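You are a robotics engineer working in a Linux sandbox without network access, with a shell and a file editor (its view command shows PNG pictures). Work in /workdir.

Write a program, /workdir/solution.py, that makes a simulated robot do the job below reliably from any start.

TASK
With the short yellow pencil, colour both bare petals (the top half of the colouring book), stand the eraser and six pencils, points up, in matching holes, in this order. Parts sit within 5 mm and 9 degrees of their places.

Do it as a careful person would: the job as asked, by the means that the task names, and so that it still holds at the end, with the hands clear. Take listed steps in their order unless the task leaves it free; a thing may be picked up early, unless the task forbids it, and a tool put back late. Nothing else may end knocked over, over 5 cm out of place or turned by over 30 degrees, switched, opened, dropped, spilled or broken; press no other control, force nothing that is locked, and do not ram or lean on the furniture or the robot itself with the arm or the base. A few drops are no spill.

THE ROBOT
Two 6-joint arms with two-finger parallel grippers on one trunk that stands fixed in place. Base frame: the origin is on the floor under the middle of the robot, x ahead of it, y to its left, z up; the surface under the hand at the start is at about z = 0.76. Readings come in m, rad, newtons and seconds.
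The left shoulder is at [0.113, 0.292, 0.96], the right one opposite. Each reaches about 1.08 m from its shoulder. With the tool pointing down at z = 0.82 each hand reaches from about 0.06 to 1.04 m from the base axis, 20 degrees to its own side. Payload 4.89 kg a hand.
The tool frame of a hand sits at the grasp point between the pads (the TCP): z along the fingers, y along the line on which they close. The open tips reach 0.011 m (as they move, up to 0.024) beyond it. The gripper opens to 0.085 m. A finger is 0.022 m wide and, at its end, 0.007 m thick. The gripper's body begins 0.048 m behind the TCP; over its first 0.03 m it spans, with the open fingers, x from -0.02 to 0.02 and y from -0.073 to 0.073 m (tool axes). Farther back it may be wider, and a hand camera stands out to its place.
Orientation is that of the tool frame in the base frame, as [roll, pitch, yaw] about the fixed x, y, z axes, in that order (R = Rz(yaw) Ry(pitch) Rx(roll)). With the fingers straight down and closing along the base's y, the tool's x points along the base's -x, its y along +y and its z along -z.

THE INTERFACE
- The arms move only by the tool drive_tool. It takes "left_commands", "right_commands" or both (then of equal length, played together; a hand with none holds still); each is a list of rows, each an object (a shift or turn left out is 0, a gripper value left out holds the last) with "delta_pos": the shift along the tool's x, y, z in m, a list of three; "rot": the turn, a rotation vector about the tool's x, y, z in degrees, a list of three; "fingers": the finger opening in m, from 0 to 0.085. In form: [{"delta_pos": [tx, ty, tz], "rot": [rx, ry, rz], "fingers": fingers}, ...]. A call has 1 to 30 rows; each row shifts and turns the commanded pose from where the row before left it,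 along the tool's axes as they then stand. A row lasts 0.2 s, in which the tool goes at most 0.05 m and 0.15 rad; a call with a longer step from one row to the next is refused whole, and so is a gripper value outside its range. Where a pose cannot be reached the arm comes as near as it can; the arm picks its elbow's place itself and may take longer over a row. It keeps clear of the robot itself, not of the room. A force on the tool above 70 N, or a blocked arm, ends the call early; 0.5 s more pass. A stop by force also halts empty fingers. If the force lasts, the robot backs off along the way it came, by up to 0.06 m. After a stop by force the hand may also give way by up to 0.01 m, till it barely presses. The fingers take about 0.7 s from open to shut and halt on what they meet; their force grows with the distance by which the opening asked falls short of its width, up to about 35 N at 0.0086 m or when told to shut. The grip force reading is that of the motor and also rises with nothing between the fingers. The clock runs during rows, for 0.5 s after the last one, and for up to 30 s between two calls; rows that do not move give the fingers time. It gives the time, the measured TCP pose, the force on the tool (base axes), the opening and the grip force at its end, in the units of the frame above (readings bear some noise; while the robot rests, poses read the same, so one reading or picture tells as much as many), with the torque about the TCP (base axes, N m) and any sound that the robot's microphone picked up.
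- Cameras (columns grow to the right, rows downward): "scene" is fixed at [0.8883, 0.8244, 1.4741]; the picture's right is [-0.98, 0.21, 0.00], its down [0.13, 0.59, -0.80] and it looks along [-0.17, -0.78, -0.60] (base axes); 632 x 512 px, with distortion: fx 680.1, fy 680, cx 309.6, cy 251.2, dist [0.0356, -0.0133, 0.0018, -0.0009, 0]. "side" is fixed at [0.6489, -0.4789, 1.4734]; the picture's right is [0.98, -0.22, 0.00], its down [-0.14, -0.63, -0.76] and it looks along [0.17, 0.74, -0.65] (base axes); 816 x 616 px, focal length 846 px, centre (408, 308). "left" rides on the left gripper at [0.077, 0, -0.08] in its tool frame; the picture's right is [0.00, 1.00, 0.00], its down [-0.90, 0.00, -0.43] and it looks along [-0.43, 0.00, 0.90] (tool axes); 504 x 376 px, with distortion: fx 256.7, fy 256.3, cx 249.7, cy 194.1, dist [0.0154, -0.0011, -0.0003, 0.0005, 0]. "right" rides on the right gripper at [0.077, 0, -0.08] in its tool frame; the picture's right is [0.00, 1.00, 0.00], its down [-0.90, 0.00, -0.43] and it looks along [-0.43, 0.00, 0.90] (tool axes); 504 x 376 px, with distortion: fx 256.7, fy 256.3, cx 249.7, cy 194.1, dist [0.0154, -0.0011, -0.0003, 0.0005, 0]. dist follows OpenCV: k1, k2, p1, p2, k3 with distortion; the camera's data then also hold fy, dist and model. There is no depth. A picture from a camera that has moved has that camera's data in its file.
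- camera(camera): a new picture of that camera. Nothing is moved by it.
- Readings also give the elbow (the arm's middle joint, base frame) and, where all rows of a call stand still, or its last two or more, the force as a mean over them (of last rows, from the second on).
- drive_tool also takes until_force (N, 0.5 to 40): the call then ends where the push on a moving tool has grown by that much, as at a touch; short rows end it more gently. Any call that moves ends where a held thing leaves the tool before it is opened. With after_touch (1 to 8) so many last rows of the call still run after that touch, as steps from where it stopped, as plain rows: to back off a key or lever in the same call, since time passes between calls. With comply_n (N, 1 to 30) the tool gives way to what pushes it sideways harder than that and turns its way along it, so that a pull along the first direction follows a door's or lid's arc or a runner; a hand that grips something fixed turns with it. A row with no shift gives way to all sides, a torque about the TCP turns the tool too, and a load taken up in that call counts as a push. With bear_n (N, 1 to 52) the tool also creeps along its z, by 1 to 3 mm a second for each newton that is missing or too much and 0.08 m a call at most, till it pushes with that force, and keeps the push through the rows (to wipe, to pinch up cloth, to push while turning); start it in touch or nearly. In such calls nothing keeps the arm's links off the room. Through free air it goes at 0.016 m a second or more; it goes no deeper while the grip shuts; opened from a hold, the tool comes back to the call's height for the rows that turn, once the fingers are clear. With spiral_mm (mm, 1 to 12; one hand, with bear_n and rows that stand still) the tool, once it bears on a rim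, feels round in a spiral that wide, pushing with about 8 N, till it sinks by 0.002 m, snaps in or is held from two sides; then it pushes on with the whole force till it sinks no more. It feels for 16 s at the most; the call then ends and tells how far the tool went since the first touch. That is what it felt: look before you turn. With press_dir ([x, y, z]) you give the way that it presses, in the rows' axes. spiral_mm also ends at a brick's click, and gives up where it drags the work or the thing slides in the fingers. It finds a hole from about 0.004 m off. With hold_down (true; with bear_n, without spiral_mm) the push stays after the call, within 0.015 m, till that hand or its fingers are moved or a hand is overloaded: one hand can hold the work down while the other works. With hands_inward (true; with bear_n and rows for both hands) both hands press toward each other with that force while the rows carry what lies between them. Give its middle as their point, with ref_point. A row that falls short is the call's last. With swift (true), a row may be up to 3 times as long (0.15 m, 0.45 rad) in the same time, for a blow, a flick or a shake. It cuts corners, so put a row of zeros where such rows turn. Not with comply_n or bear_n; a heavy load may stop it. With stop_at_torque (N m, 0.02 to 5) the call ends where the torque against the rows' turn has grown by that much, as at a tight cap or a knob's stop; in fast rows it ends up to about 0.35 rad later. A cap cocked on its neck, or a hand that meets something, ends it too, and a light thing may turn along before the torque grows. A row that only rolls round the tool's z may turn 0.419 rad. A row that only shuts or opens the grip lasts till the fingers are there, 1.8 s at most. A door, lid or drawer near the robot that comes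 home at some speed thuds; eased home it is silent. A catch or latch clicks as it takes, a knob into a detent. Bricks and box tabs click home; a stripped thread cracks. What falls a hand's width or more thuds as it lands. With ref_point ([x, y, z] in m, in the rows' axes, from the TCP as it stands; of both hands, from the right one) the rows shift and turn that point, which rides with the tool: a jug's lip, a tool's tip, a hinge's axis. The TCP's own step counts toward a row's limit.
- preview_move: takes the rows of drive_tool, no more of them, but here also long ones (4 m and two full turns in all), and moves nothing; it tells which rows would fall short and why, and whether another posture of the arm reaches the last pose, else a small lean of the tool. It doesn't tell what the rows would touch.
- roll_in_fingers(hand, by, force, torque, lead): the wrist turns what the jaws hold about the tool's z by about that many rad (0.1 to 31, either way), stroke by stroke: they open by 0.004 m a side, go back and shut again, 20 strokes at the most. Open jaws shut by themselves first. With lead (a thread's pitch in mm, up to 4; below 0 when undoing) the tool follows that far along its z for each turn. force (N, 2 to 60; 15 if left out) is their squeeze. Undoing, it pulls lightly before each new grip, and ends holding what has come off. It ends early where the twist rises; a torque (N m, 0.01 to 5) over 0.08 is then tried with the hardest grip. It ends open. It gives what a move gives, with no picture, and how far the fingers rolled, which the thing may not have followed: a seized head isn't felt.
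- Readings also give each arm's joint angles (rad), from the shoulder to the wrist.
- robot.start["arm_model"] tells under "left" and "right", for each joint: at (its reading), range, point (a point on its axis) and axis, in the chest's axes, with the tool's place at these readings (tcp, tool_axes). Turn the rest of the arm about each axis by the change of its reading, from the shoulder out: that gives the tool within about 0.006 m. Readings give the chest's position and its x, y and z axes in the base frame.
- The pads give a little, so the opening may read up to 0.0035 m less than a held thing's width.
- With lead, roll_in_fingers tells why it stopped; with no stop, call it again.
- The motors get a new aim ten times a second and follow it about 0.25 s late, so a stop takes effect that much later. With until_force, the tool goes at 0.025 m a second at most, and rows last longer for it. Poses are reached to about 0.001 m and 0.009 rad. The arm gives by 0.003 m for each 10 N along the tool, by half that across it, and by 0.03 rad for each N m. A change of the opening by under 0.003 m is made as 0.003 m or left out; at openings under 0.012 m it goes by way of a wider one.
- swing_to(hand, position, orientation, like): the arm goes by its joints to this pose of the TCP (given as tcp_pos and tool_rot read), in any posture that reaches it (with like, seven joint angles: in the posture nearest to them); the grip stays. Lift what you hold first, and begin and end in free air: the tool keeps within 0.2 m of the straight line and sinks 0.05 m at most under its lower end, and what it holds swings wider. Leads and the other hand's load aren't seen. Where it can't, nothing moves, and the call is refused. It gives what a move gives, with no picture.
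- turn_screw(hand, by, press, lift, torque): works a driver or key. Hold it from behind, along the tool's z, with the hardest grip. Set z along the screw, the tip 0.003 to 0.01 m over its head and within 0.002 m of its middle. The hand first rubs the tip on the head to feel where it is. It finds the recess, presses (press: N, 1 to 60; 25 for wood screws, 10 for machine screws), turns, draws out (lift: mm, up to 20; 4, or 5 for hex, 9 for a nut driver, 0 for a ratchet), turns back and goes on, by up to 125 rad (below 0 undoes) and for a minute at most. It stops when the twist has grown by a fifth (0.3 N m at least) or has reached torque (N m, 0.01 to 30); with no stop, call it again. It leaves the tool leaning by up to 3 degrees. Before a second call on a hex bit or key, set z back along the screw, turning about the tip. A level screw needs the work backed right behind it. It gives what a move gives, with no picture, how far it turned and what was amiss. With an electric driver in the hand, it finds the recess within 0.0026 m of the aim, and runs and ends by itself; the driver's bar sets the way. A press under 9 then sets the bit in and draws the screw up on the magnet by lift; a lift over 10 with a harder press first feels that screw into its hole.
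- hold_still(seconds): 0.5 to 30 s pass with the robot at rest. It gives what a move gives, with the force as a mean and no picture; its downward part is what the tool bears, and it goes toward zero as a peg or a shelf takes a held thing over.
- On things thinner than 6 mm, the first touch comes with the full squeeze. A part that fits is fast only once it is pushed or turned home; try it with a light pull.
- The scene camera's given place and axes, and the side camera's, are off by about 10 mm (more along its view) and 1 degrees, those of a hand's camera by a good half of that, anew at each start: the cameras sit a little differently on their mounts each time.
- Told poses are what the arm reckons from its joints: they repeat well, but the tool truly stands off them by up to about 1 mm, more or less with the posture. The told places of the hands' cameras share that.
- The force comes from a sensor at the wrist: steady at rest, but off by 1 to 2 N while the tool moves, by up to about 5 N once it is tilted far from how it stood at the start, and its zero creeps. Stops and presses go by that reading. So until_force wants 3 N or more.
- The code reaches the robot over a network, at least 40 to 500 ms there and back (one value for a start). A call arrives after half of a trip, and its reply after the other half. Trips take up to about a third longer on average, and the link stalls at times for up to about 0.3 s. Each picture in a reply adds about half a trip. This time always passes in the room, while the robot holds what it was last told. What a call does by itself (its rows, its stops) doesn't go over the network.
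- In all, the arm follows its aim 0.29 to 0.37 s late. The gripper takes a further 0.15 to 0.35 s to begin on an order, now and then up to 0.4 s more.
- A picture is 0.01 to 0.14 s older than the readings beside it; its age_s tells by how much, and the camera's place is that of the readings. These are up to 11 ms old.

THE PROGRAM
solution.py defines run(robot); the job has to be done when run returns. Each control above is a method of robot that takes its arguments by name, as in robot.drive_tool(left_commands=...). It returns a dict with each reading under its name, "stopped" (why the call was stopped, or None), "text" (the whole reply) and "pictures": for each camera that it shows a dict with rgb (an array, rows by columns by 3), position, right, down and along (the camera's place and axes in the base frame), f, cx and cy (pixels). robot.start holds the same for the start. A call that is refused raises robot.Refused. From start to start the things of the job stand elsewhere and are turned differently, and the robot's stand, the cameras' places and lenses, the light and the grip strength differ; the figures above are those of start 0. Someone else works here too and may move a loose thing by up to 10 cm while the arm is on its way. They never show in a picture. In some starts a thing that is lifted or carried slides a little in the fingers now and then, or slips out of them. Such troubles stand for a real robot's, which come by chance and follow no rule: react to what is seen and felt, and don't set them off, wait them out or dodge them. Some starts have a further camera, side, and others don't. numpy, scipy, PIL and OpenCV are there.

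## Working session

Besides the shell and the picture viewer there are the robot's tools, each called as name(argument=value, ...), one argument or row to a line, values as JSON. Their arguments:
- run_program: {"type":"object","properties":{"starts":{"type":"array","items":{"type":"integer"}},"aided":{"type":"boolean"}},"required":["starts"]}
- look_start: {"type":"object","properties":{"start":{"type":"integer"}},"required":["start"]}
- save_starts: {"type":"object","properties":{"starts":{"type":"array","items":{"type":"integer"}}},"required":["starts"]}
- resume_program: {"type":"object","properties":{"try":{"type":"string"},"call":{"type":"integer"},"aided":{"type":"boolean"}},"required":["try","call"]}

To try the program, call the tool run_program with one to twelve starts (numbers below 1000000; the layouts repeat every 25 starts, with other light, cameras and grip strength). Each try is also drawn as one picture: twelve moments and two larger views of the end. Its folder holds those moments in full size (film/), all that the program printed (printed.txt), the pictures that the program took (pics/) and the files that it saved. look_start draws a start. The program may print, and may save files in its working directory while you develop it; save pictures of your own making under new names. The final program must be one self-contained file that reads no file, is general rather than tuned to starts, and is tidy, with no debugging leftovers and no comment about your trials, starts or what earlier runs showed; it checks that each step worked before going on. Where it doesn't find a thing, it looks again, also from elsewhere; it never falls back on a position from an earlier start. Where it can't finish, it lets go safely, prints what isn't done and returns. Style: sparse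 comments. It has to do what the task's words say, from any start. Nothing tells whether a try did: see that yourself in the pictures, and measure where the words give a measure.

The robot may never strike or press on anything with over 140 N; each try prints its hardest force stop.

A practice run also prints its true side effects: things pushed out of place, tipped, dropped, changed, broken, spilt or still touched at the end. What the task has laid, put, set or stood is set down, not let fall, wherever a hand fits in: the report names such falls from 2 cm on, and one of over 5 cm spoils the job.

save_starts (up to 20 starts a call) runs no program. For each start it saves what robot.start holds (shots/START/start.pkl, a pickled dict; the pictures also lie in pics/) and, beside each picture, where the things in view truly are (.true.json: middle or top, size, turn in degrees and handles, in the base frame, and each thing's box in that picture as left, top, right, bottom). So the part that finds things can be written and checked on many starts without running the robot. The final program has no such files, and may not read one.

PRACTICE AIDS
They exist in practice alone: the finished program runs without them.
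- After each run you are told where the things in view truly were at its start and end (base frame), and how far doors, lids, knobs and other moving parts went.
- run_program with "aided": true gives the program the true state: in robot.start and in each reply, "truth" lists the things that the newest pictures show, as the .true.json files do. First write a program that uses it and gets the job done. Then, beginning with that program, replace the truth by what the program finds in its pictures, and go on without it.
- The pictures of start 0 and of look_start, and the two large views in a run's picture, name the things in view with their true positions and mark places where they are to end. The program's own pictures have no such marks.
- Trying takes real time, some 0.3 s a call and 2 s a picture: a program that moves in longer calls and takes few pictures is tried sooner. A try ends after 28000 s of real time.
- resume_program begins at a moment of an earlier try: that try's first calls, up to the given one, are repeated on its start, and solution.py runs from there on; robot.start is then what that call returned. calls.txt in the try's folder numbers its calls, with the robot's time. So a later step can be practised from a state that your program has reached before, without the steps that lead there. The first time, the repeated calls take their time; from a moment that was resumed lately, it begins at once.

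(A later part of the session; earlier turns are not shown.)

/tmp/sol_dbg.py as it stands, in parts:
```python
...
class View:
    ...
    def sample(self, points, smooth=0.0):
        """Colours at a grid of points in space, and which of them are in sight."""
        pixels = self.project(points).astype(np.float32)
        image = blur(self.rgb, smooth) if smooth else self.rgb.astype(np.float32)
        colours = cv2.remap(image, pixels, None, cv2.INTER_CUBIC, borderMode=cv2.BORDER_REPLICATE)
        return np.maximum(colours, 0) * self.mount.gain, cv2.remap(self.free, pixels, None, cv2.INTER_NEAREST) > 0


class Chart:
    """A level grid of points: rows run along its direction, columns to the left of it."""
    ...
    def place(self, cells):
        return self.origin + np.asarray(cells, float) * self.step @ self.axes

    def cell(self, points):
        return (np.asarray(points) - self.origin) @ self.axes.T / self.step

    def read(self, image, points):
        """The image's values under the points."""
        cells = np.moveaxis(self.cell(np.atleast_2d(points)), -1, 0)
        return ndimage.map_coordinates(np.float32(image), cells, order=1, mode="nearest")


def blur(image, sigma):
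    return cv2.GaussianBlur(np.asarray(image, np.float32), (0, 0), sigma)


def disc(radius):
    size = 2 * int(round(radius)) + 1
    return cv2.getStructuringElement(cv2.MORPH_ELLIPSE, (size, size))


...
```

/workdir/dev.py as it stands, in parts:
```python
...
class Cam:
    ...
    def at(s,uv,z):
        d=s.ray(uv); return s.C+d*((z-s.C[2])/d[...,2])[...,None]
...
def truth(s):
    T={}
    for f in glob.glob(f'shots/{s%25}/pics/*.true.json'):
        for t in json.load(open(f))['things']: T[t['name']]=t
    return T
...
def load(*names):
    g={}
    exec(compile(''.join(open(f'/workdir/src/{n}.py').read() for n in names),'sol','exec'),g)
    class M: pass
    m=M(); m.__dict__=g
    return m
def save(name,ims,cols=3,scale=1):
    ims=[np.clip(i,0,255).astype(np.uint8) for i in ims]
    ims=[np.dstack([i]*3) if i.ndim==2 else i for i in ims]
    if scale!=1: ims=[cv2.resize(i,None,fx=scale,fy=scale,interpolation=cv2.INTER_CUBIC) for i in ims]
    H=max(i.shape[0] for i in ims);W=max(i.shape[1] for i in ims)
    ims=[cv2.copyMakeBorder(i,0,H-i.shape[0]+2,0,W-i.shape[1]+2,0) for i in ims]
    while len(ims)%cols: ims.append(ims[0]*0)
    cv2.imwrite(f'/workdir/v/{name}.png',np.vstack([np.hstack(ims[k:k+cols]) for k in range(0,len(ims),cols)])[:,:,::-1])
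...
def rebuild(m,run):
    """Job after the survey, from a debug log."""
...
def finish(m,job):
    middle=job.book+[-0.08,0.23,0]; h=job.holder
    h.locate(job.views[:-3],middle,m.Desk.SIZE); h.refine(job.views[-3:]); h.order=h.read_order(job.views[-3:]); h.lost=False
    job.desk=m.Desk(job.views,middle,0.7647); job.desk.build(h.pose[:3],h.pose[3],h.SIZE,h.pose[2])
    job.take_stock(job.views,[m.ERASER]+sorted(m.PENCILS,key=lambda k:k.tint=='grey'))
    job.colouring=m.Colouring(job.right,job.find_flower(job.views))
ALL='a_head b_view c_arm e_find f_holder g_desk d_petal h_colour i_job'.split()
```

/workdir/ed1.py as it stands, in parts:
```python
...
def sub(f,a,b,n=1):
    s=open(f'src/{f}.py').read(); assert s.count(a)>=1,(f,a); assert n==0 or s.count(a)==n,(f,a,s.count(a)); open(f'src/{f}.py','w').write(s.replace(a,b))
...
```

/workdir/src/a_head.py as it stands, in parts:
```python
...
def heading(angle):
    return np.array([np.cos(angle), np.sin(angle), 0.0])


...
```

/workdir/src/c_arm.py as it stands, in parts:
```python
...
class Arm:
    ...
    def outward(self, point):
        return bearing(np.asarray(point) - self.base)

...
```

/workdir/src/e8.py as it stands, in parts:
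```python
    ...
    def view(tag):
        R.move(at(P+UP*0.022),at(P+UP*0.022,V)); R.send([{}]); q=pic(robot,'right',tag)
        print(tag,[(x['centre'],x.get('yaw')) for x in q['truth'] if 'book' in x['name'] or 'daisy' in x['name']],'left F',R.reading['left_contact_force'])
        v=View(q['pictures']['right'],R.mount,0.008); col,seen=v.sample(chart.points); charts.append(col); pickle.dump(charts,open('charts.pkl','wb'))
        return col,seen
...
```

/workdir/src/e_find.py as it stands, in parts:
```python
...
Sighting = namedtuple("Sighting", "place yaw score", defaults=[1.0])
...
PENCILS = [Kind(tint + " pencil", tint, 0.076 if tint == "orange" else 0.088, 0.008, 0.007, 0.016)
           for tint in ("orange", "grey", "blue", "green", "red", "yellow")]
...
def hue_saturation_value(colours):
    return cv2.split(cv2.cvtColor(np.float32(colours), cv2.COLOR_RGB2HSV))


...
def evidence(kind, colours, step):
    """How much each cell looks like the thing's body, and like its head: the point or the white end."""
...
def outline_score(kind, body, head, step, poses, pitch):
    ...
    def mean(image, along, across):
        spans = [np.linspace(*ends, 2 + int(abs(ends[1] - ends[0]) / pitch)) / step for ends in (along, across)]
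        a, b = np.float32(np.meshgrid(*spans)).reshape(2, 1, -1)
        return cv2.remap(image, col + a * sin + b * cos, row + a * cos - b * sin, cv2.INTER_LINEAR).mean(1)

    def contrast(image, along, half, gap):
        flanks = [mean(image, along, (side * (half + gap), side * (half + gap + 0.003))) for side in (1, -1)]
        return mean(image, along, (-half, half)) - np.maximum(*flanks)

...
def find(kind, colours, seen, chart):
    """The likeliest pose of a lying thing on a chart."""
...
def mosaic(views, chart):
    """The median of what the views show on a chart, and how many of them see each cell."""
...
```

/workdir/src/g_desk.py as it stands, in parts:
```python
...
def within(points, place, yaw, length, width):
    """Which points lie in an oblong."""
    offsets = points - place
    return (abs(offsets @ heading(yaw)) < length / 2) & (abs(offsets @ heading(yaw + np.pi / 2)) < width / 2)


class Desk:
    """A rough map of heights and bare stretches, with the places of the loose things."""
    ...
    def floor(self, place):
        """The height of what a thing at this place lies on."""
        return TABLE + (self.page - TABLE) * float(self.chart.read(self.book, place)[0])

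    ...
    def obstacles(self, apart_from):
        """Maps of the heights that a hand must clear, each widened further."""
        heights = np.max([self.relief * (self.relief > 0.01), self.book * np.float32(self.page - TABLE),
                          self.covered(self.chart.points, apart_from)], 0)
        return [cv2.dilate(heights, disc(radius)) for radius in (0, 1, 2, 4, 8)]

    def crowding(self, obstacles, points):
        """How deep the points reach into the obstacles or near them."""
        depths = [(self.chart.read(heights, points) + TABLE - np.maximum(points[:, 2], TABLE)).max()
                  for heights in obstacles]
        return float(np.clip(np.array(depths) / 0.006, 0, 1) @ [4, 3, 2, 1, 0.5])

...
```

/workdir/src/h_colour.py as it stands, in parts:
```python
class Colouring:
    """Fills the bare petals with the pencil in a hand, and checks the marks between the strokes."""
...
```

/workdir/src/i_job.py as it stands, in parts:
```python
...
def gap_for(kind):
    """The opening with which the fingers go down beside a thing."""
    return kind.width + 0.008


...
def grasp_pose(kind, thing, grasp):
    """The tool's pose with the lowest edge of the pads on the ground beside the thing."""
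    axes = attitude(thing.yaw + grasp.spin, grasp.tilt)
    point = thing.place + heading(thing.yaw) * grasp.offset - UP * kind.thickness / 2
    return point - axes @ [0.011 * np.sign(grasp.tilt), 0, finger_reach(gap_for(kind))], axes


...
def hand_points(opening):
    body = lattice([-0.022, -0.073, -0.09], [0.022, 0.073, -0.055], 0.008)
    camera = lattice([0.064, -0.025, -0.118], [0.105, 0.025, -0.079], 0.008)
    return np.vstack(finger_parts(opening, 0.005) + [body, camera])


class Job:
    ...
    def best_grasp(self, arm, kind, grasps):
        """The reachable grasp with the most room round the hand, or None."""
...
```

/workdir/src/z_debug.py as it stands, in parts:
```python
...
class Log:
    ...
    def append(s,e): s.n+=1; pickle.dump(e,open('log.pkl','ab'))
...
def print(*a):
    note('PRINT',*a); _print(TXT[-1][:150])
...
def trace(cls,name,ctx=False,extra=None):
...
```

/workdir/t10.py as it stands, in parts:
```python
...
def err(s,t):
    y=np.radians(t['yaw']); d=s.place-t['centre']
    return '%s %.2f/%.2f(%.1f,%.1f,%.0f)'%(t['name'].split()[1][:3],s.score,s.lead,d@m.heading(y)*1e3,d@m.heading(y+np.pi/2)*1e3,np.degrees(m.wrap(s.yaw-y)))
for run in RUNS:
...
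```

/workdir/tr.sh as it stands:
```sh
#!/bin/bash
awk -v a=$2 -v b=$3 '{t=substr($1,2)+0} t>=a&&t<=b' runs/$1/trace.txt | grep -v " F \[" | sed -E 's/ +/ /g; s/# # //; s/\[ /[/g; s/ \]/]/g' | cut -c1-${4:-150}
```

View /workdir/v/a.png

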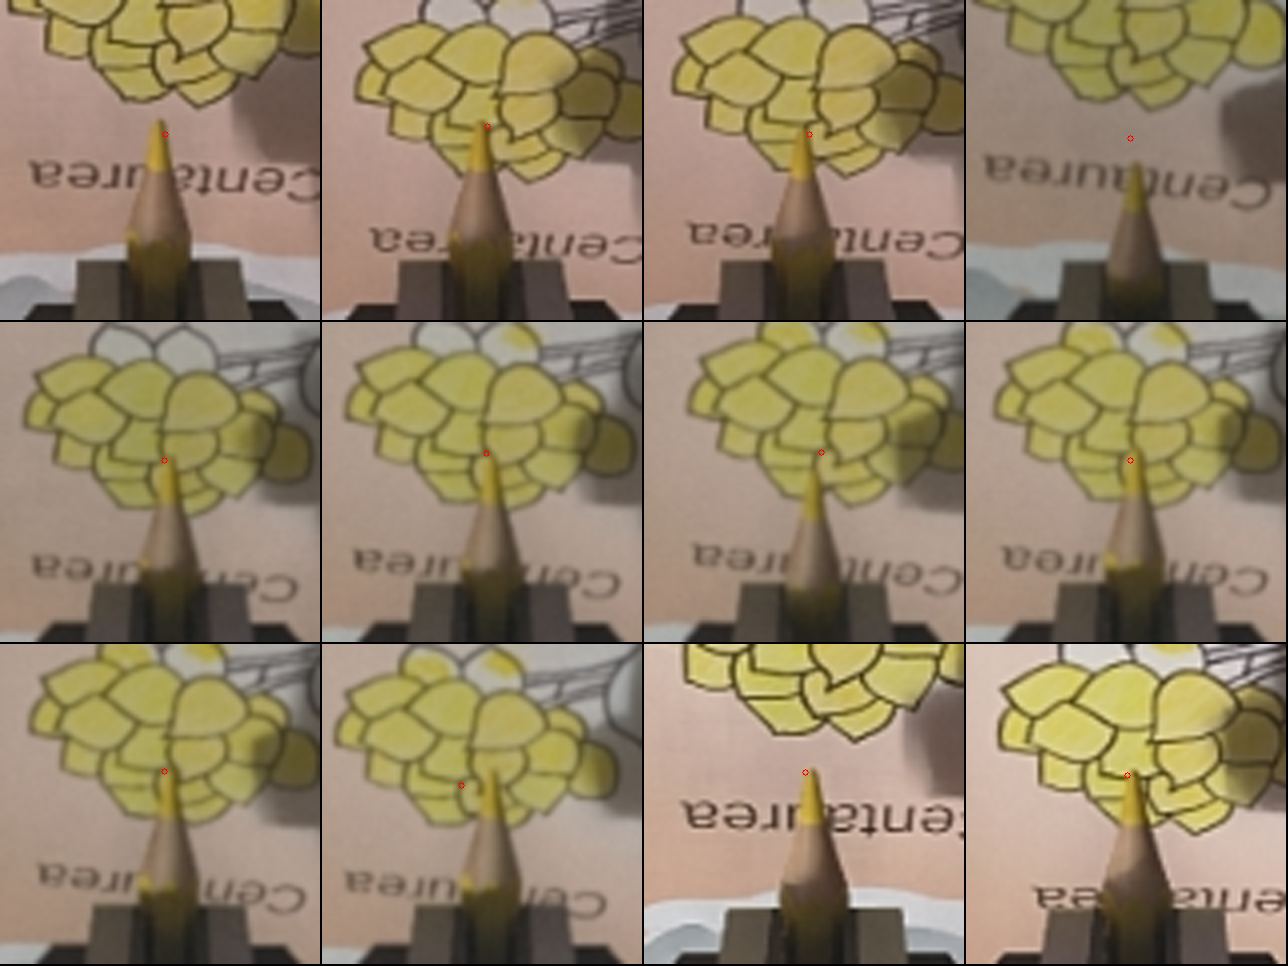

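```bash
cd /workdir; cat > t31.py <<'E'
from dev import *
import sys
m=load(*ALL); ims=[]; run=sys.argv[1]
job=rebuild(m,run); L=job.log
ks=[k for k,e in enumerate(L) if e[0]=='painted']
for i in map(int,sys.argv[2:]):
    k=ks[i]; o=L[k][3]; ch=m.Chart(o+[0.035,0.035,0],(0.07,0.07),0.0002); pet=L[k][2]; mid=ch.points[pet[0]|pet[1]].mean(0)
    z=m.Chart(mid-[0.004,0,0],(0.036,0.03),0.000125); c,_=job.view(k-1).sample(z.points); c=np.ascontiguousarray(np.clip(c*1.2,0,255).astype(np.uint8))
    if k+1<len(L) and L[k+1][0]=='trail':
        t=z.cell(ch.place(L[k+1][1])); cv2.polylines(c,[np.int32(t[:,::-1])],False,(255,0,0))
    ims.append(c)
save('a',ims,5)
E
python t31.py 029_start84 1 2 3 4 5 6 7 11 12 14; grep -E "gaps|feel right" runs/029_start84/trace.txt | sed -E 's/ +/ /g' | cut -c1-140 | sed -n '1,4p;25,36p'; grep -E "spot yellow|grip right" runs/029_start84/trace.txt | cut -c1-140
```

```text
t166 feel right [-0. -0. -0.0857] 3.5000 0.0050 -> False at [ 0.665 -0.1084 0.8135] F[ 0.3 -0.1 -0.7] w0.0160
t171 feel right [-0. -0. -0.04] 3.5000 0.0017 -> True at [ 0.6653 -0.1085 0.7843] F[-0.2 0.2 0.5] w0.0160
t199 gaps [1.0, 1.0] [ 0.0285 -0. 0.0218]
t206 feel right [-0. -0. -0.018] 3 0.0008 -> True at [ 0.9387 -0.0972 0.8005] F[ 0.6 1.9 -3.5] w0.0081 butt [ 0.9956 -0.0924 0.8236]
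t500 gaps [1.0, 1.0] [0.0033 0.0051 0.0458]
t507 feel right [-0. -0. -0.018] 3 0.0008 -> True at [ 0.8995 -0.105 0.8003] F[ 1.1 2.4 -3.6] w0.0081 butt [ 0.9563 -0.1 0.8236]
t519 gaps [0.999, 0.977] [-0.0022 0.0061 0.0504]
t534 feel right [-0. -0. -0.035] 3.5000 0.0020 -> True at [ 0.6648 -0.1361 0.7846] F[0.2 0.1 0.5] w0.0081 butt [ 0.7226 -0.131 0.7638]
t547 feel right [-0. -0. -0.0857] 3.5000 0.0050 -> False at [ 0.6647 -0.1371 0.8135] F[-0.2 0.6 -0.7] w0.0164
t552 feel right [-0. -0. -0.04] 3.5000 0.0017 -> True at [ 0.6642 -0.1367 0.7844] F[0.4 0.3 0.3] w0.0164
t576 gaps [0.995, 1.0] [ 0.0285 -0. 0.0218]
t583 feel right [-0. -0. -0.018] 3 0.0008 -> True at [ 0.9418 -0.1045 0.8001] F[ 1.3 2.5 -4.3] w0.0081 butt [ 0.9986 -0.0995 0.8235]
t610 gaps [0.995, 0.827] [ 0.0288 -0. 0.0222]
t616 feel right [-0. -0. -0.018] 3 0.0008 -> True at [ 0.9441 -0.0945 0.7998] F[ 1.2 3. -3.3] w0.0081 butt [ 1.0009 -0.0895 0.8232]
t725 gaps [0.329, 0.841] [ 0.0303 -0.0002 0.0205]
t732 feel right [-0. -0. -0.018] 3 0.0008 -> True at [ 0.9439 -0.1034 0.7998] F[ 1.5 2.2 -4. ] w0.0081 butt [ 1.0008 -0.0984 0.823 ]
t92     spot yellow # # 0.1800 -> True ([ 0.7964 -0.0417  0.768 ],0.0757,0.8284)
t123     spot yellow # # -> True ([ 0.7956 -0.0412  0.768 ],0.0817,1.1452)
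t123     spot yellow # # -> True ([ 0.7954 -0.0412  0.768 ],0.0847,1.1799)
t158     spot yellow # # -> True ([ 0.6593 -0.1217  0.7635],1.1042,1.2188)
t158     spot yellow # # -> True ([ 0.6594 -0.1216  0.7635],1.1032,1.2478)
t172     grip right 0 -> 0.0081 at [ 0.6653 -0.1086  0.7843] F[0.1 0.  0. ] w0.0081
t536   grip right 0.0160 -> 0.0164 at [ 0.6649 -0.1361  0.7847] F[ 0.2  0.3 -0.6] w0.0164
t540     spot yellow # # -> True ([ 0.6775 -0.1356  0.7635],-3.0649,1.2307)
t540     spot yellow # # -> True ([ 0.6774 -0.1356  0.7635],-3.0619,1.2459)
t553     grip right 0 -> 0.0081 at [ 0.6642 -0.1367  0.7845] F[ 0.3  0.5 -0.3] w0.0081
t872   grip right 0.0160 -> 0.0164 at [ 0.6645 -0.1362  0.7845] F[0.5 0.9 0.1] w0.0164
t1322   spot yellow # # -> True ([ 0.6787 -0.1353  0.7635],-3.0649,1.2609)
t1322   spot yellow # # -> True ([ 0.6788 -0.1354  0.7635],-3.0619,1.2865)
t1357     spot yellow # # -> True ([0.6292 0.0724 0.7635],-0.7180,1.1852)
t1357     spot yellow # # -> True ([0.6292 0.0725 0.7635],-0.7190,1.2194)
```

View /workdir/v/a.png

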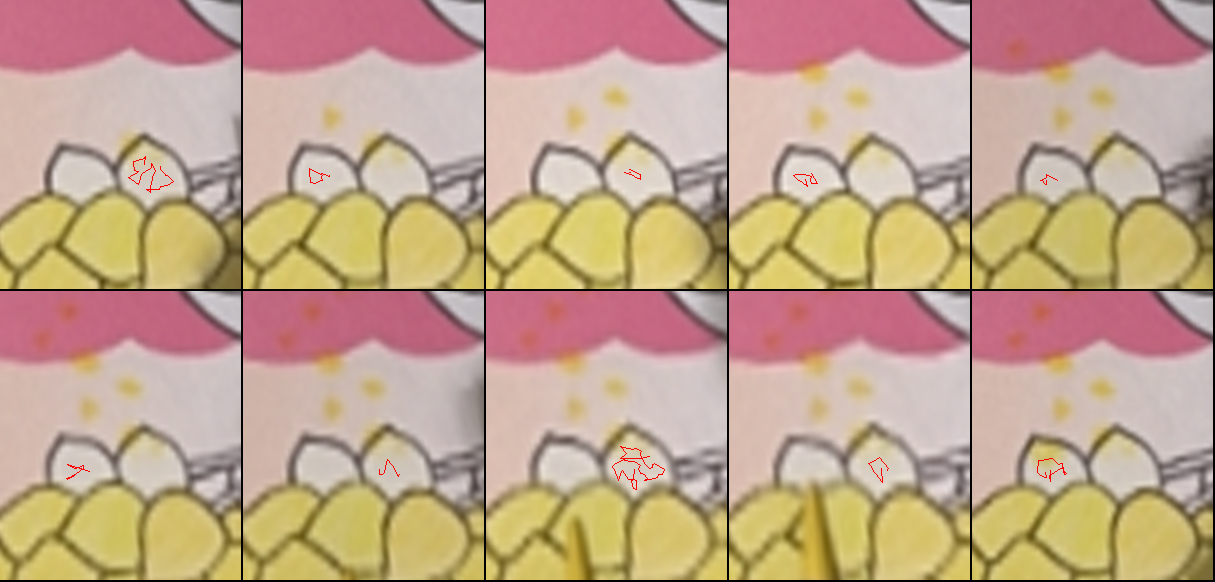

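```bash
cd /workdir; cat > t32.py <<'E'
import re,sys,numpy as np
for run in sys.argv[1:]:
    S=[];cur=None
    for l in open(f'runs/029_start{run}/trace.txt'):
        if '> draw' in l: cur=[];S.append(cur)
        elif ' F [' in l and cur is not None: cur.append([*map(float,l.split('[')[1].split(']')[0].split()),float(l.split(' z ')[1].split()[0])])
    for s in S[:3]:
        s=np.array(s); k=np.argmax(s[:,3]<s[0,3]-0.004)
        print(run,'rest',s[k-1,:3],'Fz',' '.join('%.1f'%x for x in (s[k:,2]-s[k-1,2])[:26]),'| z',' '.join('%.1f'%x for x in 1000*(s[k:k+26:3,3]-0.8)))
E
python t32.py 84 67 71
```

```text
84 rest [ 0.5  1.9 -4.8] Fz 1.3 4.2 4.2 4.2 2.8 2.6 2.9 2.7 2.9 2.8 2.8 2.4 2.7 0.4 1.1 2.0 2.5 2.6 2.8 2.7 2.5 0.3 0.5 0.7 1.1 0.9 | z 0.5 0.3 0.8 0.6 0.6 0.6 0.6 1.0 0.8
84 rest [ 0.8  1.3 -4.4] Fz 0.7 1.4 1.8 2.5 2.4 2.8 2.9 2.6 2.5 0.4 1.6 2.0 0.2 | z 0.8 0.6 0.6 0.7 9.0
84 rest [ 1.1  2.3 -4.1] Fz 0.2 1.6 2.2 2.3 2.5 2.3 2.4 2.5 2.3 2.8 0.1 | z 0.6 0.7 0.4 0.6
67 rest [0.5 1.4 0.5] Fz 0.6 1.1 1.4 2.2 2.6 2.4 2.4 2.6 3.2 2.6 0.1 1.5 2.2 2.3 2.2 2.2 2.2 0.1 1.9 2.2 2.1 2.2 2.2 2.4 2.1 2.0 | z -0.9 -1.0 -1.0 -1.1 -1.0 -1.0 -1.2 -1.0 -1.0
67 rest [0.7 0.9 1.2] Fz -0.2 1.1 1.7 1.6 1.4 1.7 1.9 2.1 2.1 2.3 2.5 2.2 2.3 2.1 2.4 2.2 2.1 1.8 2.2 2.2 2.0 2.0 2.2 2.1 2.4 2.2 | z -0.9 -1.1 -1.3 -1.2 -1.2 -1.0 -1.1 -0.9 -1.0
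67 rest [0.5 1.3 0.6] Fz 1.7 1.7 2.6 2.4 2.9 0.8 1.8 1.8 2.2 0.4 2.5 2.8 0.8 2.3 2.2 2.2 2.4 2.4 0.3 1.9 2.1 2.2 2.1 0.0 2.0 2.3 | z -1.3 -1.2 -1.4 -1.1 -1.2 -1.4 -1.1 -1.2 -1.5
71 rest [-0.7  0.2  1.6] Fz 0.6 1.2 1.2 2.0 1.8 1.6 2.4 2.4 2.7 2.8 3.0 3.1 2.8 0.5 1.7 2.2 2.3 2.3 2.6 2.7 2.7 1.3 2.2 2.7 0.7 1.9 | z -1.4 -1.6 -1.7 -1.6 -1.7 -1.5 -1.5 -1.6 -1.6
71 rest [0.  0.9 1.5] Fz -0.4 0.5 1.5 1.7 1.6 1.4 2.2 2.8 2.5 2.8 2.7 2.6 2.6 0.7 1.9 2.1 2.5 1.9 -0.5 1.0 1.4 2.0 2.4 2.1 2.0 2.2 | z -1.6 -1.9 -1.7 -1.5 -1.5 -1.8 -1.7 -1.6 -1.7
71 rest [0.2 0.5 1.1] Fz 1.6 1.3 1.2 2.6 2.9 3.0 2.8 0.5 1.3 2.6 2.3 2.4 2.5 0.5 1.4 2.1 2.4 2.3 2.6 2.8 3.1 1.1 1.9 2.4 1.0 1.9 | z -1.5 -1.9 -1.9 -1.9 -1.9 -1.9 -1.8 -2.0 -1.9
```

```bash
cd /workdir; cat > t31.py <<'E'
from dev import *
import sys
m=load(*ALL); ims=[]; raw=[]
for arg in sys.argv[1:]:
  run,sel=arg.split(':'); job=rebuild(m,run); L=job.log
  ks=[k for k,e in enumerate(L) if e[0]=='painted']
  for i in map(int,sel.split(',')):
    k=ks[i]; o=L[k][3]; ch=m.Chart(o+[0.035,0.035,0],(0.07,0.07),0.0002); pet=L[k][2]; mid=ch.points[pet[0]|pet[1]].mean(0)
    z=m.Chart(mid-[0.001,0,0],(0.016,0.021),0.0001); c,_=job.view(k-1).sample(z.points); c=np.ascontiguousarray(np.clip(c*1.3,0,255).astype(np.uint8)); raw.append(c.copy())
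    if k+1<len(L) and L[k+1][0]=='trail':
        t=z.cell(ch.place(L[k+1][1])); cv2.polylines(c,[np.int32(t[:,::-1])],False,(255,0,0)); cv2.circle(c,tuple(int(x) for x in t[0,::-1]),3,(0,0,255))
    ims.append(c)
n=6; out=[]
for k in range(0,len(ims),n): out+=ims[k:k+n]+[ims[0]*0]*(n-len(ims[k:k+n]))+raw[k:k+n]+[ims[0]*0]*(n-len(ims[k:k+n]))
save('a',out,n)
E
python t31.py 029_start84:1,14,15 029_start61:2,5,6,8 029_start67:1,2 029_start71:1 029_start72:1 029_start77:1
```

```text
(no output)
```

View /workdir/v/a.png

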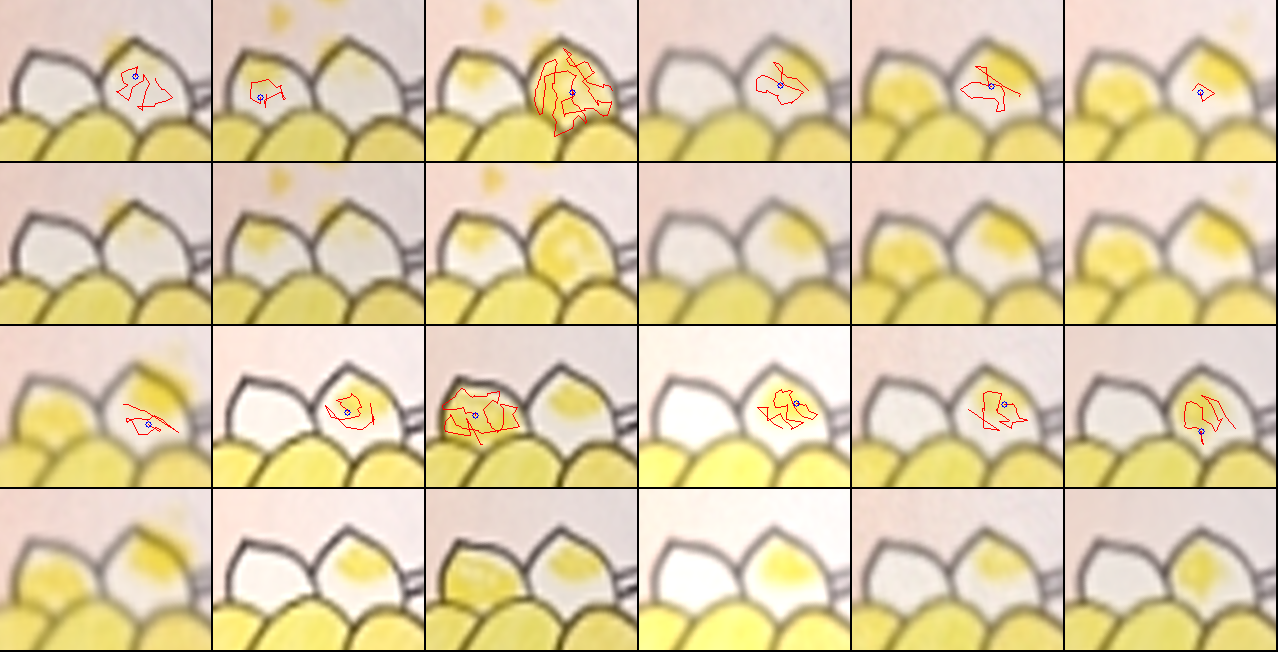

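```bash
cd /workdir; ./tr.sh 029_start79 100 121 170; cat > t33.py <<'E'
from dev import *
m=load(*ALL); ims=[]
job=rebuild(m,'029_start79'); L=job.log
ks=[k for k,e in enumerate(L) if e[0]=='view' and 'pick' in e[2]]
ims.append(L[ks[0]][3]['rgb']); print(L[ks[0]][1:3])
for run in ('029_start65','029_start84'):
    job=rebuild(m,run); finish(m,job)
    g=job.desk.lying[m.PENCILS[1]]
    ch=m.Chart(job.book*[1,1,0]+[0.0,0.2,0.7645],(0.376,0.504),0.001); c,n=m.mosaic(job.views,ch)
    lid=job.desk.chart.read(job.desk.lids,ch.points)>0; c=c*1.1; c[lid^(cv2.erode(np.uint8(lid),m.disc(1))>0)]=[255,0,0]; ims.append(c)
save('a',ims,3)
E
python t33.py
```

```text
t114 spot yellow -> False ([0.8741 0.0979 0.7635],-2.8734,0.7119)
t114 PRINT colour: the yellow pencil was not there
t114 > colour
t117 spot yellow -> True ([0.872 0.0957 0.7635],-2.8154,1.1335)
t117 spot yellow -> True ([0.872 0.0957 0.7635],-2.8154,1.1570)
t117 best_grasp left yellow -> G(-0.030,180,35) 
t117 > pick left yellow .
t117 best_grasp left yellow -> G(-0.030,180,35) 
t120 spot yellow -> False ([0.872 0.0957 0.7635],-2.8154,1.1570)
t120 PRINT colour: the yellow pencil was not there
t120 > colour
('left', 'colour /pick yellow')
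```

View /workdir/v/a.png

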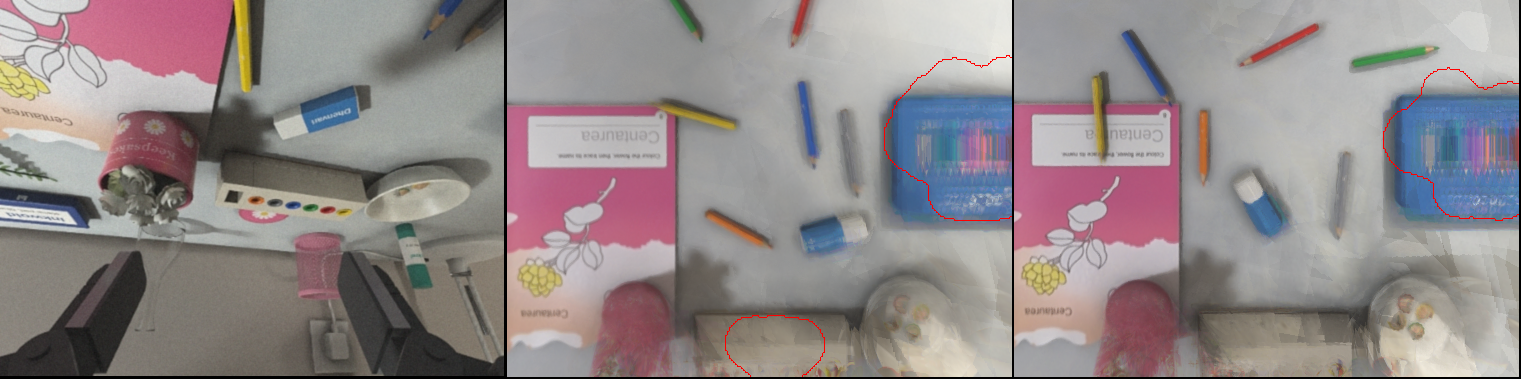

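```bash
cd /workdir; cat > t34.py <<'E'
from dev import *
import sys
m=load(*ALL)
for run in sorted(r.split('/')[-1] for r in glob.glob('runs/02[39]_*')):
    cf=f'runs/{run}/mos.pkl'
    if not os.path.exists(cf):
        job=rebuild(m,run); finish(m,job); d=job.desk
        ch=m.Chart(d.chart.points.mean((0,1))+m.UP*0.0045,m.Desk.SIZE,0.00125); c,n=m.mosaic(job.views,ch)
        pickle.dump(dict(mid=d.chart.points.mean((0,1))+m.UP*0.0045,c=c,n=n,lids=d.chart.read(d.lids,ch.points),relief=d.chart.read(d.relief,ch.points),holder=job.holder.pose,lying={k.tint:tuple(t) for k,t in d.lying.items()}),open(cf,'wb'))
    D=pickle.load(open(cf,'rb')); ch=m.Chart(D['mid'],m.Desk.SIZE,0.00125); T=truth(int(run.split('start')[1])); out=[]
    for kind in [m.ERASER]+m.PENCILS:
        t=[v for n,v in T.items() if kind.name in n and (n.endswith('pencil') or 'eraser' in n)]
        if not t: out.append(kind.tint+' ?'); continue
        t=t[0]; free=(D['n']>0)&(D['lids']==0)&~m.within(ch.points,D['holder'][:3],D['holder'][3],0.15+0.012,0.048+0.012)
        for k in [m.ERASER]+m.PENCILS:
            if k is not kind and k.tint!='grey': free&=~m.within(ch.points,D['lying'][k.tint][0],D['lying'][k.tint][1],k.length+0.004,k.width+0.004)
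        near=m.within(ch.points,np.array(t['centre']),np.radians(t['yaw']),kind.length+0.03,0.04)
        a=m.find(kind,D['c'],free&near,ch); b=m.find(kind,D['c'],free&~near,ch)
        out.append('%s %.2f/%.2f'%(kind.tint[:3],a.score,b.score)+(' @%.2f,%.2f'%tuple(b.place[:2]-D['holder'][:2]) if b.score>0.5*a.score else ''))
    print(run[4:],' '.join(out),flush=True)
E
timeout 570 python t34.py
```

```text
start53 sle 0.86/0.14 ora 1.33/0.20 gre 0.49/0.15 blu 0.97/0.13 gre 1.07/0.00 red 1.27/0.07 yel 0.66/0.04
start55 sle 0.97/0.07 ora 1.26/0.19 gre 0.84/0.18 blu 1.03/0.06 gre 1.02/0.00 red 1.15/0.09 yel 1.12/0.04
start56 sle 0.28/0.09 ora 1.25/0.10 gre 0.90/0.13 blu 0.85/0.05 gre 1.04/0.03 red 1.27/0.10 yel 1.24/0.04
start61 sle 0.82/0.13 ora 1.17/0.09 gre 0.61/0.26 blu 0.69/0.07 gre 0.75/0.02 red 1.12/0.11 yel 1.17/0.05
start64 sle 0.92/0.13 ora 1.21/0.22 gre 0.91/0.24 blu 0.79/0.10 gre 0.60/0.02 red 1.03/0.14 yel 0.51/0.06
start67 sle 0.34/0.09 ora 1.18/0.21 gre 0.82/0.18 blu 0.63/0.06 gre 0.65/0.00 red 1.25/0.09 yel 1.14/0.05Traceback (most recent call last):
  File "/workdir/t34.py", line 16, in <module>
    if k is not kind and k.tint!='grey': free&=~m.within(ch.points,D['lying'][k.tint][0],D['lying'][k.tint][1],k.length+0.004,k.width+0.004)
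                                                                   ~~~~~~~~~~^^^^^^^^
KeyError: 'sleeve'
```

```bash
cd /workdir; sed -i "s/if k is not kind and k.tint!='grey':/if k is not kind and k.tint!='grey' and k.tint in D['lying']:/; s/glob.glob('runs\/02\[39\]_\*')):/glob.glob('runs\/02[39]_*'))[int(sys.argv[1]):]:/" t34.py; timeout 570 python t34.py 6
```

```text
start68 sle 0.13/0.12 @-0.18,0.12 ora 1.13/0.17 gre 0.56/0.18 blu 0.49/0.06 gre 0.96/0.01 red 1.22/0.19 yel 1.22/0.09
start69 sle 0.14/0.23 @-0.22,0.12 ora 1.24/0.26 gre 0.53/0.15 blu 0.79/0.06 gre 0.87/0.00 red 0.98/0.12 yel 1.25/0.04
start61 sle 0.87/0.10 ora 1.19/0.12 gre 0.69/0.24 blu 0.69/0.09 gre 0.74/0.00 red 1.13/0.12 yel 1.22/0.03
start65 sle 0.27/0.07 ora 1.15/0.14 gre 0.46/0.17 blu 0.50/0.05 gre 0.85/0.00 red 1.13/0.13 yel 0.99/0.05
start67 sle 0.32/0.09 ora 1.15/0.22 gre 0.80/0.13 blu 0.63/0.06 gre 0.69/0.00 red 1.24/0.13 yel 1.12/0.04
start71 sle 0.42/0.15 ora 1.18/0.14 gre 0.39/0.17 blu 0.66/0.12 gre 0.75/0.00 red 1.21/0.14 yel 1.02/0.05
start72 sle 0.37/0.13 ora 1.32/0.22 gre 0.71/0.22 blu 0.58/0.07 gre 0.97/0.00 red 1.02/0.09 yel 0.94/0.09
start77 sle 0.77/0.12 ora 1.09/0.19 gre 0.89/0.15 blu 0.63/0.09 gre 1.19/0.02 red 1.25/0.19 yel 0.62/0.03
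start79 sle 0.14/0.11 @-0.15,0.14 ora 1.23/0.18 gre 0.63/0.28 blu 0.66/0.06 gre 1.00/0.02 red 1.05/0.17 yel 0.69/0.05
start84 sle 0.84/0.07 ora 1.21/0.13 gre 0.47/0.20 blu 0.80/0.05 gre 0.96/0.02 red 1.19/0.09 yel 0.80/0.05
```

```bash
cd /workdir; cat > t35.py <<'E'
from dev import *
m=load(*ALL); A=[];B=[];C=[]
for run in '023_start68 023_start69 029_start79 029_start65 023_start56 029_start67 029_start84 029_start72'.split():
    D=pickle.load(open(f'runs/{run}/mos.pkl','rb')); ch=m.Chart(D['mid'],m.Desk.SIZE,0.00125); t=truth(int(run.split('start')[1]))['white eraser']
    r,c=np.int32(ch.cell(t['centre'])); im=D['c'][r-60:r+60,c-60:c+60]; b,h=m.evidence(m.ERASER,im,0.00125); A.append(im[20:-20,20:-20]*1.2); B.append(b[20:-20,20:-20]*255); C.append(h[20:-20,20:-20]*255)
    p=np.array(t['centre'])-m.heading(np.radians(t['yaw']))*0.0; r,c=np.int32(ch.cell(p)); print(run,[np.median(x[r-4:r+4,c-4:c+4]).round(2) for x in m.hue_saturation_value(D['c'])])
save('a',A+B+C,8,2)
E
python t35.py
```

```text
023_start68 [np.float32(210.83), np.float32(0.56), np.float32(136.47)]
023_start69 [np.float32(210.88), np.float32(0.46), np.float32(149.7)]
029_start79 [np.float32(211.07), np.float32(0.54), np.float32(128.33)]
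029_start65 [np.float32(210.52), np.float32(0.53), np.float32(119.34)]
023_start56 [np.float32(211.8), np.float32(0.54), np.float32(127.09)]
029_start67 [np.float32(210.92), np.float32(0.56), np.float32(130.12)]
029_start84 [np.float32(210.7), np.float32(0.5), np.float32(140.61)]
029_start72 [np.float32(211.06), np.float32(0.57), np.float32(130.36)]
```

View /workdir/v/a.png

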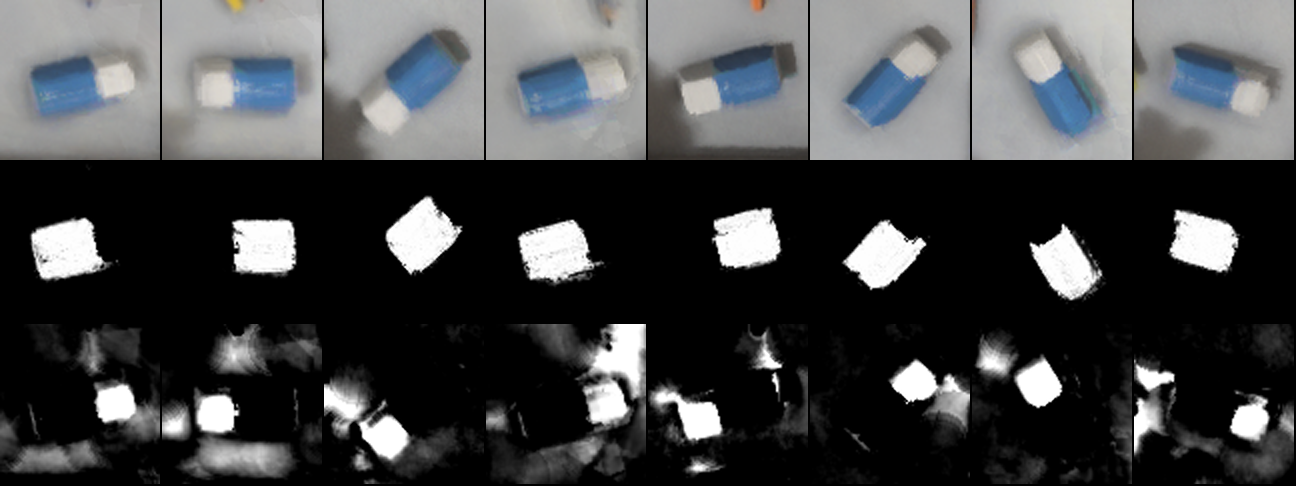

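```bash
cd /workdir; cat ed1.py; python - <<'E'
from ed1 import *
sub('e_find','''        flanks = [mean(image, along, (side * (half + gap), side * (half + gap + 0.003))) for side in (1, -1)]
''','''        flanks = [mean(image, along, side * (half + gap + np.array([0, 0.4 * kind.width]))) for side in (1, -1)]
''')
E
sed -i "s/for kind in \[m.ERASER\]+m.PENCILS:$/for kind in [m.ERASER]+m.PENCILS[1:2]:/" t34.py; timeout 570 python t34.py 0; for s in 77 84; do grep -B9 "missed the eraser" runs/029_start$s/trace.txt | sed -E 's/ +/ /g' | cut -c1-130;  grep -A12 "missed the eraser" runs/029_start$s/trace.txt | grep spot | sed -E 's/ +/ /g' | cut -c1-130; done
```

```text
import re
def sub(f,a,b,n=1):
    s=open(f'src/{f}.py').read(); assert s.count(a)>=1,(f,a); assert n==0 or s.count(a)==n,(f,a,s.count(a)); open(f'src/{f}.py','w').write(s.replace(a,b))
def between(f,a,b,new):
    s=open(f'src/{f}.py').read(); i=s.index(a); j=s.index(b,i) if b else len(s); open(f'src/{f}.py','w').write(s[:i]+new+s[j:])
start53 sle 1.17/0.17 gre 0.50/0.15
start55 sle 1.14/0.12 gre 0.85/0.19
start56 sle 0.72/0.10 gre 0.91/0.14
start61 sle 1.09/0.13 gre 0.63/0.26
start64 sle 1.12/0.17 gre 0.92/0.24
start67 sle 0.80/0.15 gre 0.83/0.18
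start68 sle 0.70/0.13 gre 0.57/0.18
start69 sle 0.67/0.25 gre 0.55/0.15
start61 sle 1.04/0.11 gre 0.70/0.24
start65 sle 0.61/0.13 gre 0.46/0.17
start67 sle 0.77/0.13 gre 0.81/0.13
start71 sle 0.91/0.14 gre 0.40/0.17
start72 sle 0.85/0.16 gre 0.72/0.22
start77 sle 0.88/0.13 gre 0.91/0.15
start79 sle 0.62/0.12 gre 0.63/0.28
start84 sle 1.12/0.16 gre 0.48/0.20
t486 best_grasp left sleeve -> G(0.000,0,0) 
t486 > pick left sleeve .
t486 best_grasp left sleeve -> G(0.000,0,0) 
t494 spot sleeve # # -> True ([0.707 0.1539 0.766 ],-1.0592,1.4885)
t494 spot sleeve # # -> True ([0.7069 0.1544 0.766 ],-1.0502,1.5062)
t500 feel left [-0. -0. -0.0865] 3.5000 0.0050 -> False at [0.7061 0.1535 0.8148] F[0.4 0.7 0.3] w0.0313
t505 feel left [-0. -0. -0.04] 3.5000 0.0017 -> True at [0.7064 0.1532 0.784 ] F[-0.2 0.7 1. ] w0.0313
t508 grip left 0 -> 0.0000 at [0.7065 0.1531 0.785 ] F[0.1 0.8 0.2] w0.0000
t509 grip left 0.0310 -> 0.0309 at [0.7065 0.1531 0.785 ] F[0.1 0.9 0. ] w0.0309
t509 PRINT stow: missed the eraser
t513 spot sleeve # # -> True ([0.7414 0.1145 0.766 ],-0.9785,1.0684)
t513 spot sleeve # # -> True ([0.7415 0.1144 0.766 ],-0.9722,1.0674)
t515 spot sleeve # # -> True ([0.7387 0.1142 0.766 ],-1.1092,1.4296)
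t515 spot sleeve # # -> True ([0.7388 0.1136 0.766 ],-1.0992,1.4450)
t873 best_grasp left sleeve -> G(0.000,180,0) 
t873 > pick left sleeve .
t873 best_grasp left sleeve -> G(0.000,180,0) 
t881 spot sleeve # # -> True ([0.8781 0.1179 0.766 ],-2.5883,1.5304)
t881 spot sleeve # # -> True ([0.8782 0.118 0.766 ],-2.5880,1.5603)
t888 feel left [-0. -0. -0.0865] 3.5000 0.0050 -> False at [0.8784 0.1182 0.8149] F[-0.3 -0.1 0.8] w0.0312
t893 feel left [-0. -0. -0.04] 3.5000 0.0017 -> True at [0.8783 0.1183 0.7839] F[-0.4 0.1 1.6] w0.0312
t895 grip left 0 -> 0.0000 at [0.8783 0.1181 0.7847] F[-0.2 -0.1 0.5] w0.0000
t897 grip left 0.0310 -> 0.0308 at [0.8783 0.118 0.7847] F[0. 0.1 0.6] w0.0308
t897 PRINT stow: missed the eraser
t901 spot sleeve # # -> True ([0.8009 0.1663 0.766 ],-2.7107,1.5055)
t901 spot sleeve # # -> True ([0.8012 0.1666 0.766 ],-2.7287,1.5210)
t903 spot sleeve # # -> True ([0.8027 0.1672 0.766 ],-2.7207,1.5511)
t903 spot sleeve # # -> True ([0.8028 0.1672 0.766 ],-2.7147,1.5732)
```

```bash
cd /workdir; cat > t36.py <<'E'
from dev import *
import sys
m=load(*ALL); rng=np.random.default_rng(0); tot=[]
for run in '023_start53 023_start55 023_start56 023_start61 023_start64 023_start67 023_start68 023_start69 029_start65 029_start71 029_start72 029_start77 029_start79 029_start84'.split():
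    D=pickle.load(open(f'runs/{run}/mos.pkl','rb')); E=pickle.load(open(f'runs/{run}/end.pkl','rb'))
    class R: start=E['start']; Refused=KeyError
    job=m.Job(R()); d=job.desk=m.Desk.__new__(m.Desk); d.chart=m.Chart(D['mid']*[1,1,0]+m.UP*0.76,m.Desk.SIZE,0.002); d.page=0.7647
    d.__dict__.update({k:v for k,v in E['desk'].items() if k!='origin'}); job.holder.pose=D['holder']; T=truth(int(run.split('start')[1]))
    d.relief=cv2.resize(D['relief'],d.chart.shape[::-1],interpolation=cv2.INTER_NEAREST)
    d.lying={}
    for kind in [m.ERASER]+m.PENCILS:
        t=[v for n,v in T.items() if kind.name in n and (n.endswith('pencil') or 'eraser' in n)][0]
        d.lying[kind]=m.Sighting(np.r_[t['centre'][:2],d.floor(np.array(t['centre']))+kind.thickness/2],np.radians(t['yaw']))
    res=[]
    for kind in list(d.lying):
        t0=d.lying[kind]; ob=d.obstacles(kind); pts=m.hand_points(m.gap_for(kind)); n=0
        for _ in range(100):
            p=t0.place+m.heading(rng.uniform(0,6.3))*rng.uniform(0.03,0.1); t=m.Sighting(np.r_[p[:2],d.floor(p)+kind.thickness/2],t0.yaw+rng.uniform(-.2,.2))
            if ob[2][m.within(d.chart.points,t.place,t.yaw,kind.length+0.008,kind.width+0.008)].max()>0.006: continue
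            d.lying[kind]=t; best=99
            for arm in job.arms:
                g=job.best_grasp(arm,kind,m.GRASPS)
                if g: pl,ax=m.grasp_pose(kind,t,g); best=min(best,d.crowding(ob,pl+pts@ax.T))
                if best<4: break
            res.append(best); n+=1
            if best>6.5: print('  ',run,kind.tint,t.place[:2],round(np.degrees(t.yaw)),'rel holder',t.place[:2]-D['holder'][:2],round(best,1))
            if n==6: break
        d.lying[kind]=t0
    tot+=res
tot=np.array(tot); print(len(tot),'unreach',(tot==99).mean(),'>6.5',(tot>6.5).mean(),'>4',(tot>4).mean())
E
timeout 570 python t36.py
```

```text
   023_start55 orange [0.7816 0.1634] 10 rel holder [-0.1802  0.0317] 7.2
   023_start55 green [0.8374 0.0408] 153 rel holder [-0.1244 -0.0909] 8.2
   023_start55 yellow [ 0.721  -0.1109] -80 rel holder [-0.2409 -0.2427] 8.2
   023_start56 red [0.7674 0.0065] 180 rel holder [-0.1436  0.0235] 7.5
   023_start67 green [ 0.8855 -0.0168] 33 rel holder [-0.0755 -0.0988] 8.5
   023_start69 red [0.7509 0.0934] -5 rel holder [-0.161  -0.0899] 8.2
   023_start69 red [0.7595 0.0993] 1 rel holder [-0.1524 -0.0841] 8.2
   029_start65 sleeve [0.9567 0.1179] 104 rel holder [-0.0557  0.0349] 6.5
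   029_start71 sleeve [0.8656 0.1021] -94 rel holder [-0.0963 -0.0298] 10.5
   029_start71 green [0.7889 0.0406] -14 rel holder [-0.173  -0.0913] 8.2
   029_start72 sleeve [0.8091 0.1481] 81 rel holder [-0.052  -0.0343] 10.5
   029_start72 sleeve [0.7872 0.0935] 76 rel holder [-0.0739 -0.0889] 10.5
   029_start72 red [0.638  0.1395] 1 rel holder [-0.2231 -0.0429] 8.5
586 unreach 0.0 >6.5 0.02218430034129693 >4 0.032423208191126277
```

```bash
cd /workdir; cat > t37.py <<'E'
from dev import *
m=load(*ALL); S=[]
for run in sorted(r.split('/')[-1] for r in glob.glob('runs/029_*')):
    job=rebuild(m,run); L=job.log; ks=[k for k,e in enumerate(L) if e[0]=='painted']
    if not ks: continue
    tips=[np.array(l.split('] [')[1].split(']')[0].split(),float) for l in open(f'runs/{run}/trace.txt') if ' gaps ' in l]
    ch=m.Chart(L[ks[0]][3]+[0.035,0.035,0],(0.07,0.07),0.0002); ink=m.Colouring.ink(job.view(ks[0]-1).sample(ch.points)[0])
    for i,k in enumerate(ks):
        if k+1<len(L) and L[k+1][0]=='trail': S.append((run[9:],i,L[k+1][1],L[ks[i-1]][1]/255,L[k][1]/255,ink,tips[i],job.right.outward(ch.origin+0.035)-np.radians(15)))
pickle.dump(S,open('v/strokes.pkl','wb'))
E
python t37.py; cat > t38.py <<'E'
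from dev import *
m=load(*ALL); S=pickle.load(open('v/strokes.pkl','rb')); blur=m.blur; step=0.0002; R=35
def ev(trail,before,after,ink,sg,rho,th=-0.04):
    pts=np.concatenate([np.linspace(a,b,2+int(np.linalg.norm(b-a)*2))[1:] for a,b in zip(trail,trail[1:]) if np.linalg.norm(b-a)>0.3])
    d=np.zeros(before.shape,np.float32); np.add.at(d,tuple(np.int32(np.round(pts)).T),0.5)
    s=(1-np.exp(-blur(d,sg/step)/rho))[R:-R,R:-R]
    r=np.float32((1-before)*(ink>th)); new=np.float32(after-before)
    A=cv2.matchTemplate(r*new,s,cv2.TM_CCORR); B=cv2.matchTemplate(r*r,s*s,cv2.TM_CCORR)
    g=np.clip(A/(B+1e-3),0.4,1.5); return 2*g*A-g*g*B,g,np.sum((new*(ink>th))[60:-60,60:-60]**2)
if __name__=='__main__':
  for sg in (0.0003,0.0005,0.0007):
    for rho in (0.1,0.2,0.4):
        o=[]
        for run,i,t,b,a,ink,tip,yaw in S:
            if run=='84' and 5<=i<=12: continue
            e,g,tot=ev(t,b,a,ink,sg,rho); k=np.unravel_index(e.argmax(),e.shape); o.append((e.max(),g[k]))
        o=np.array(o); print(sg,rho,o[:,0].sum().round(),np.percentile(o[:,1],[10,50,90]).round(2))
E
python t38.py
```

```text
0.0003 0.1 7834.0 [0.4  0.82 1.  ]
0.0003 0.2 7599.0 [0.41 1.01 1.25]
0.0003 0.4 7265.0 [0.62 1.47 1.5 ]
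0.0005 0.1 8205.0 [0.4  0.81 1.07]
0.0005 0.2 8247.0 [0.43 1.09 1.5 ]
0.0005 0.4 7945.0 [0.72 1.5  1.5 ]
0.0007 0.1 8182.0 [0.4  0.81 1.16]
0.0007 0.2 8317.0 [0.45 1.12 1.5 ]
0.0007 0.4 7946.0 [0.78 1.5  1.5 ]
```

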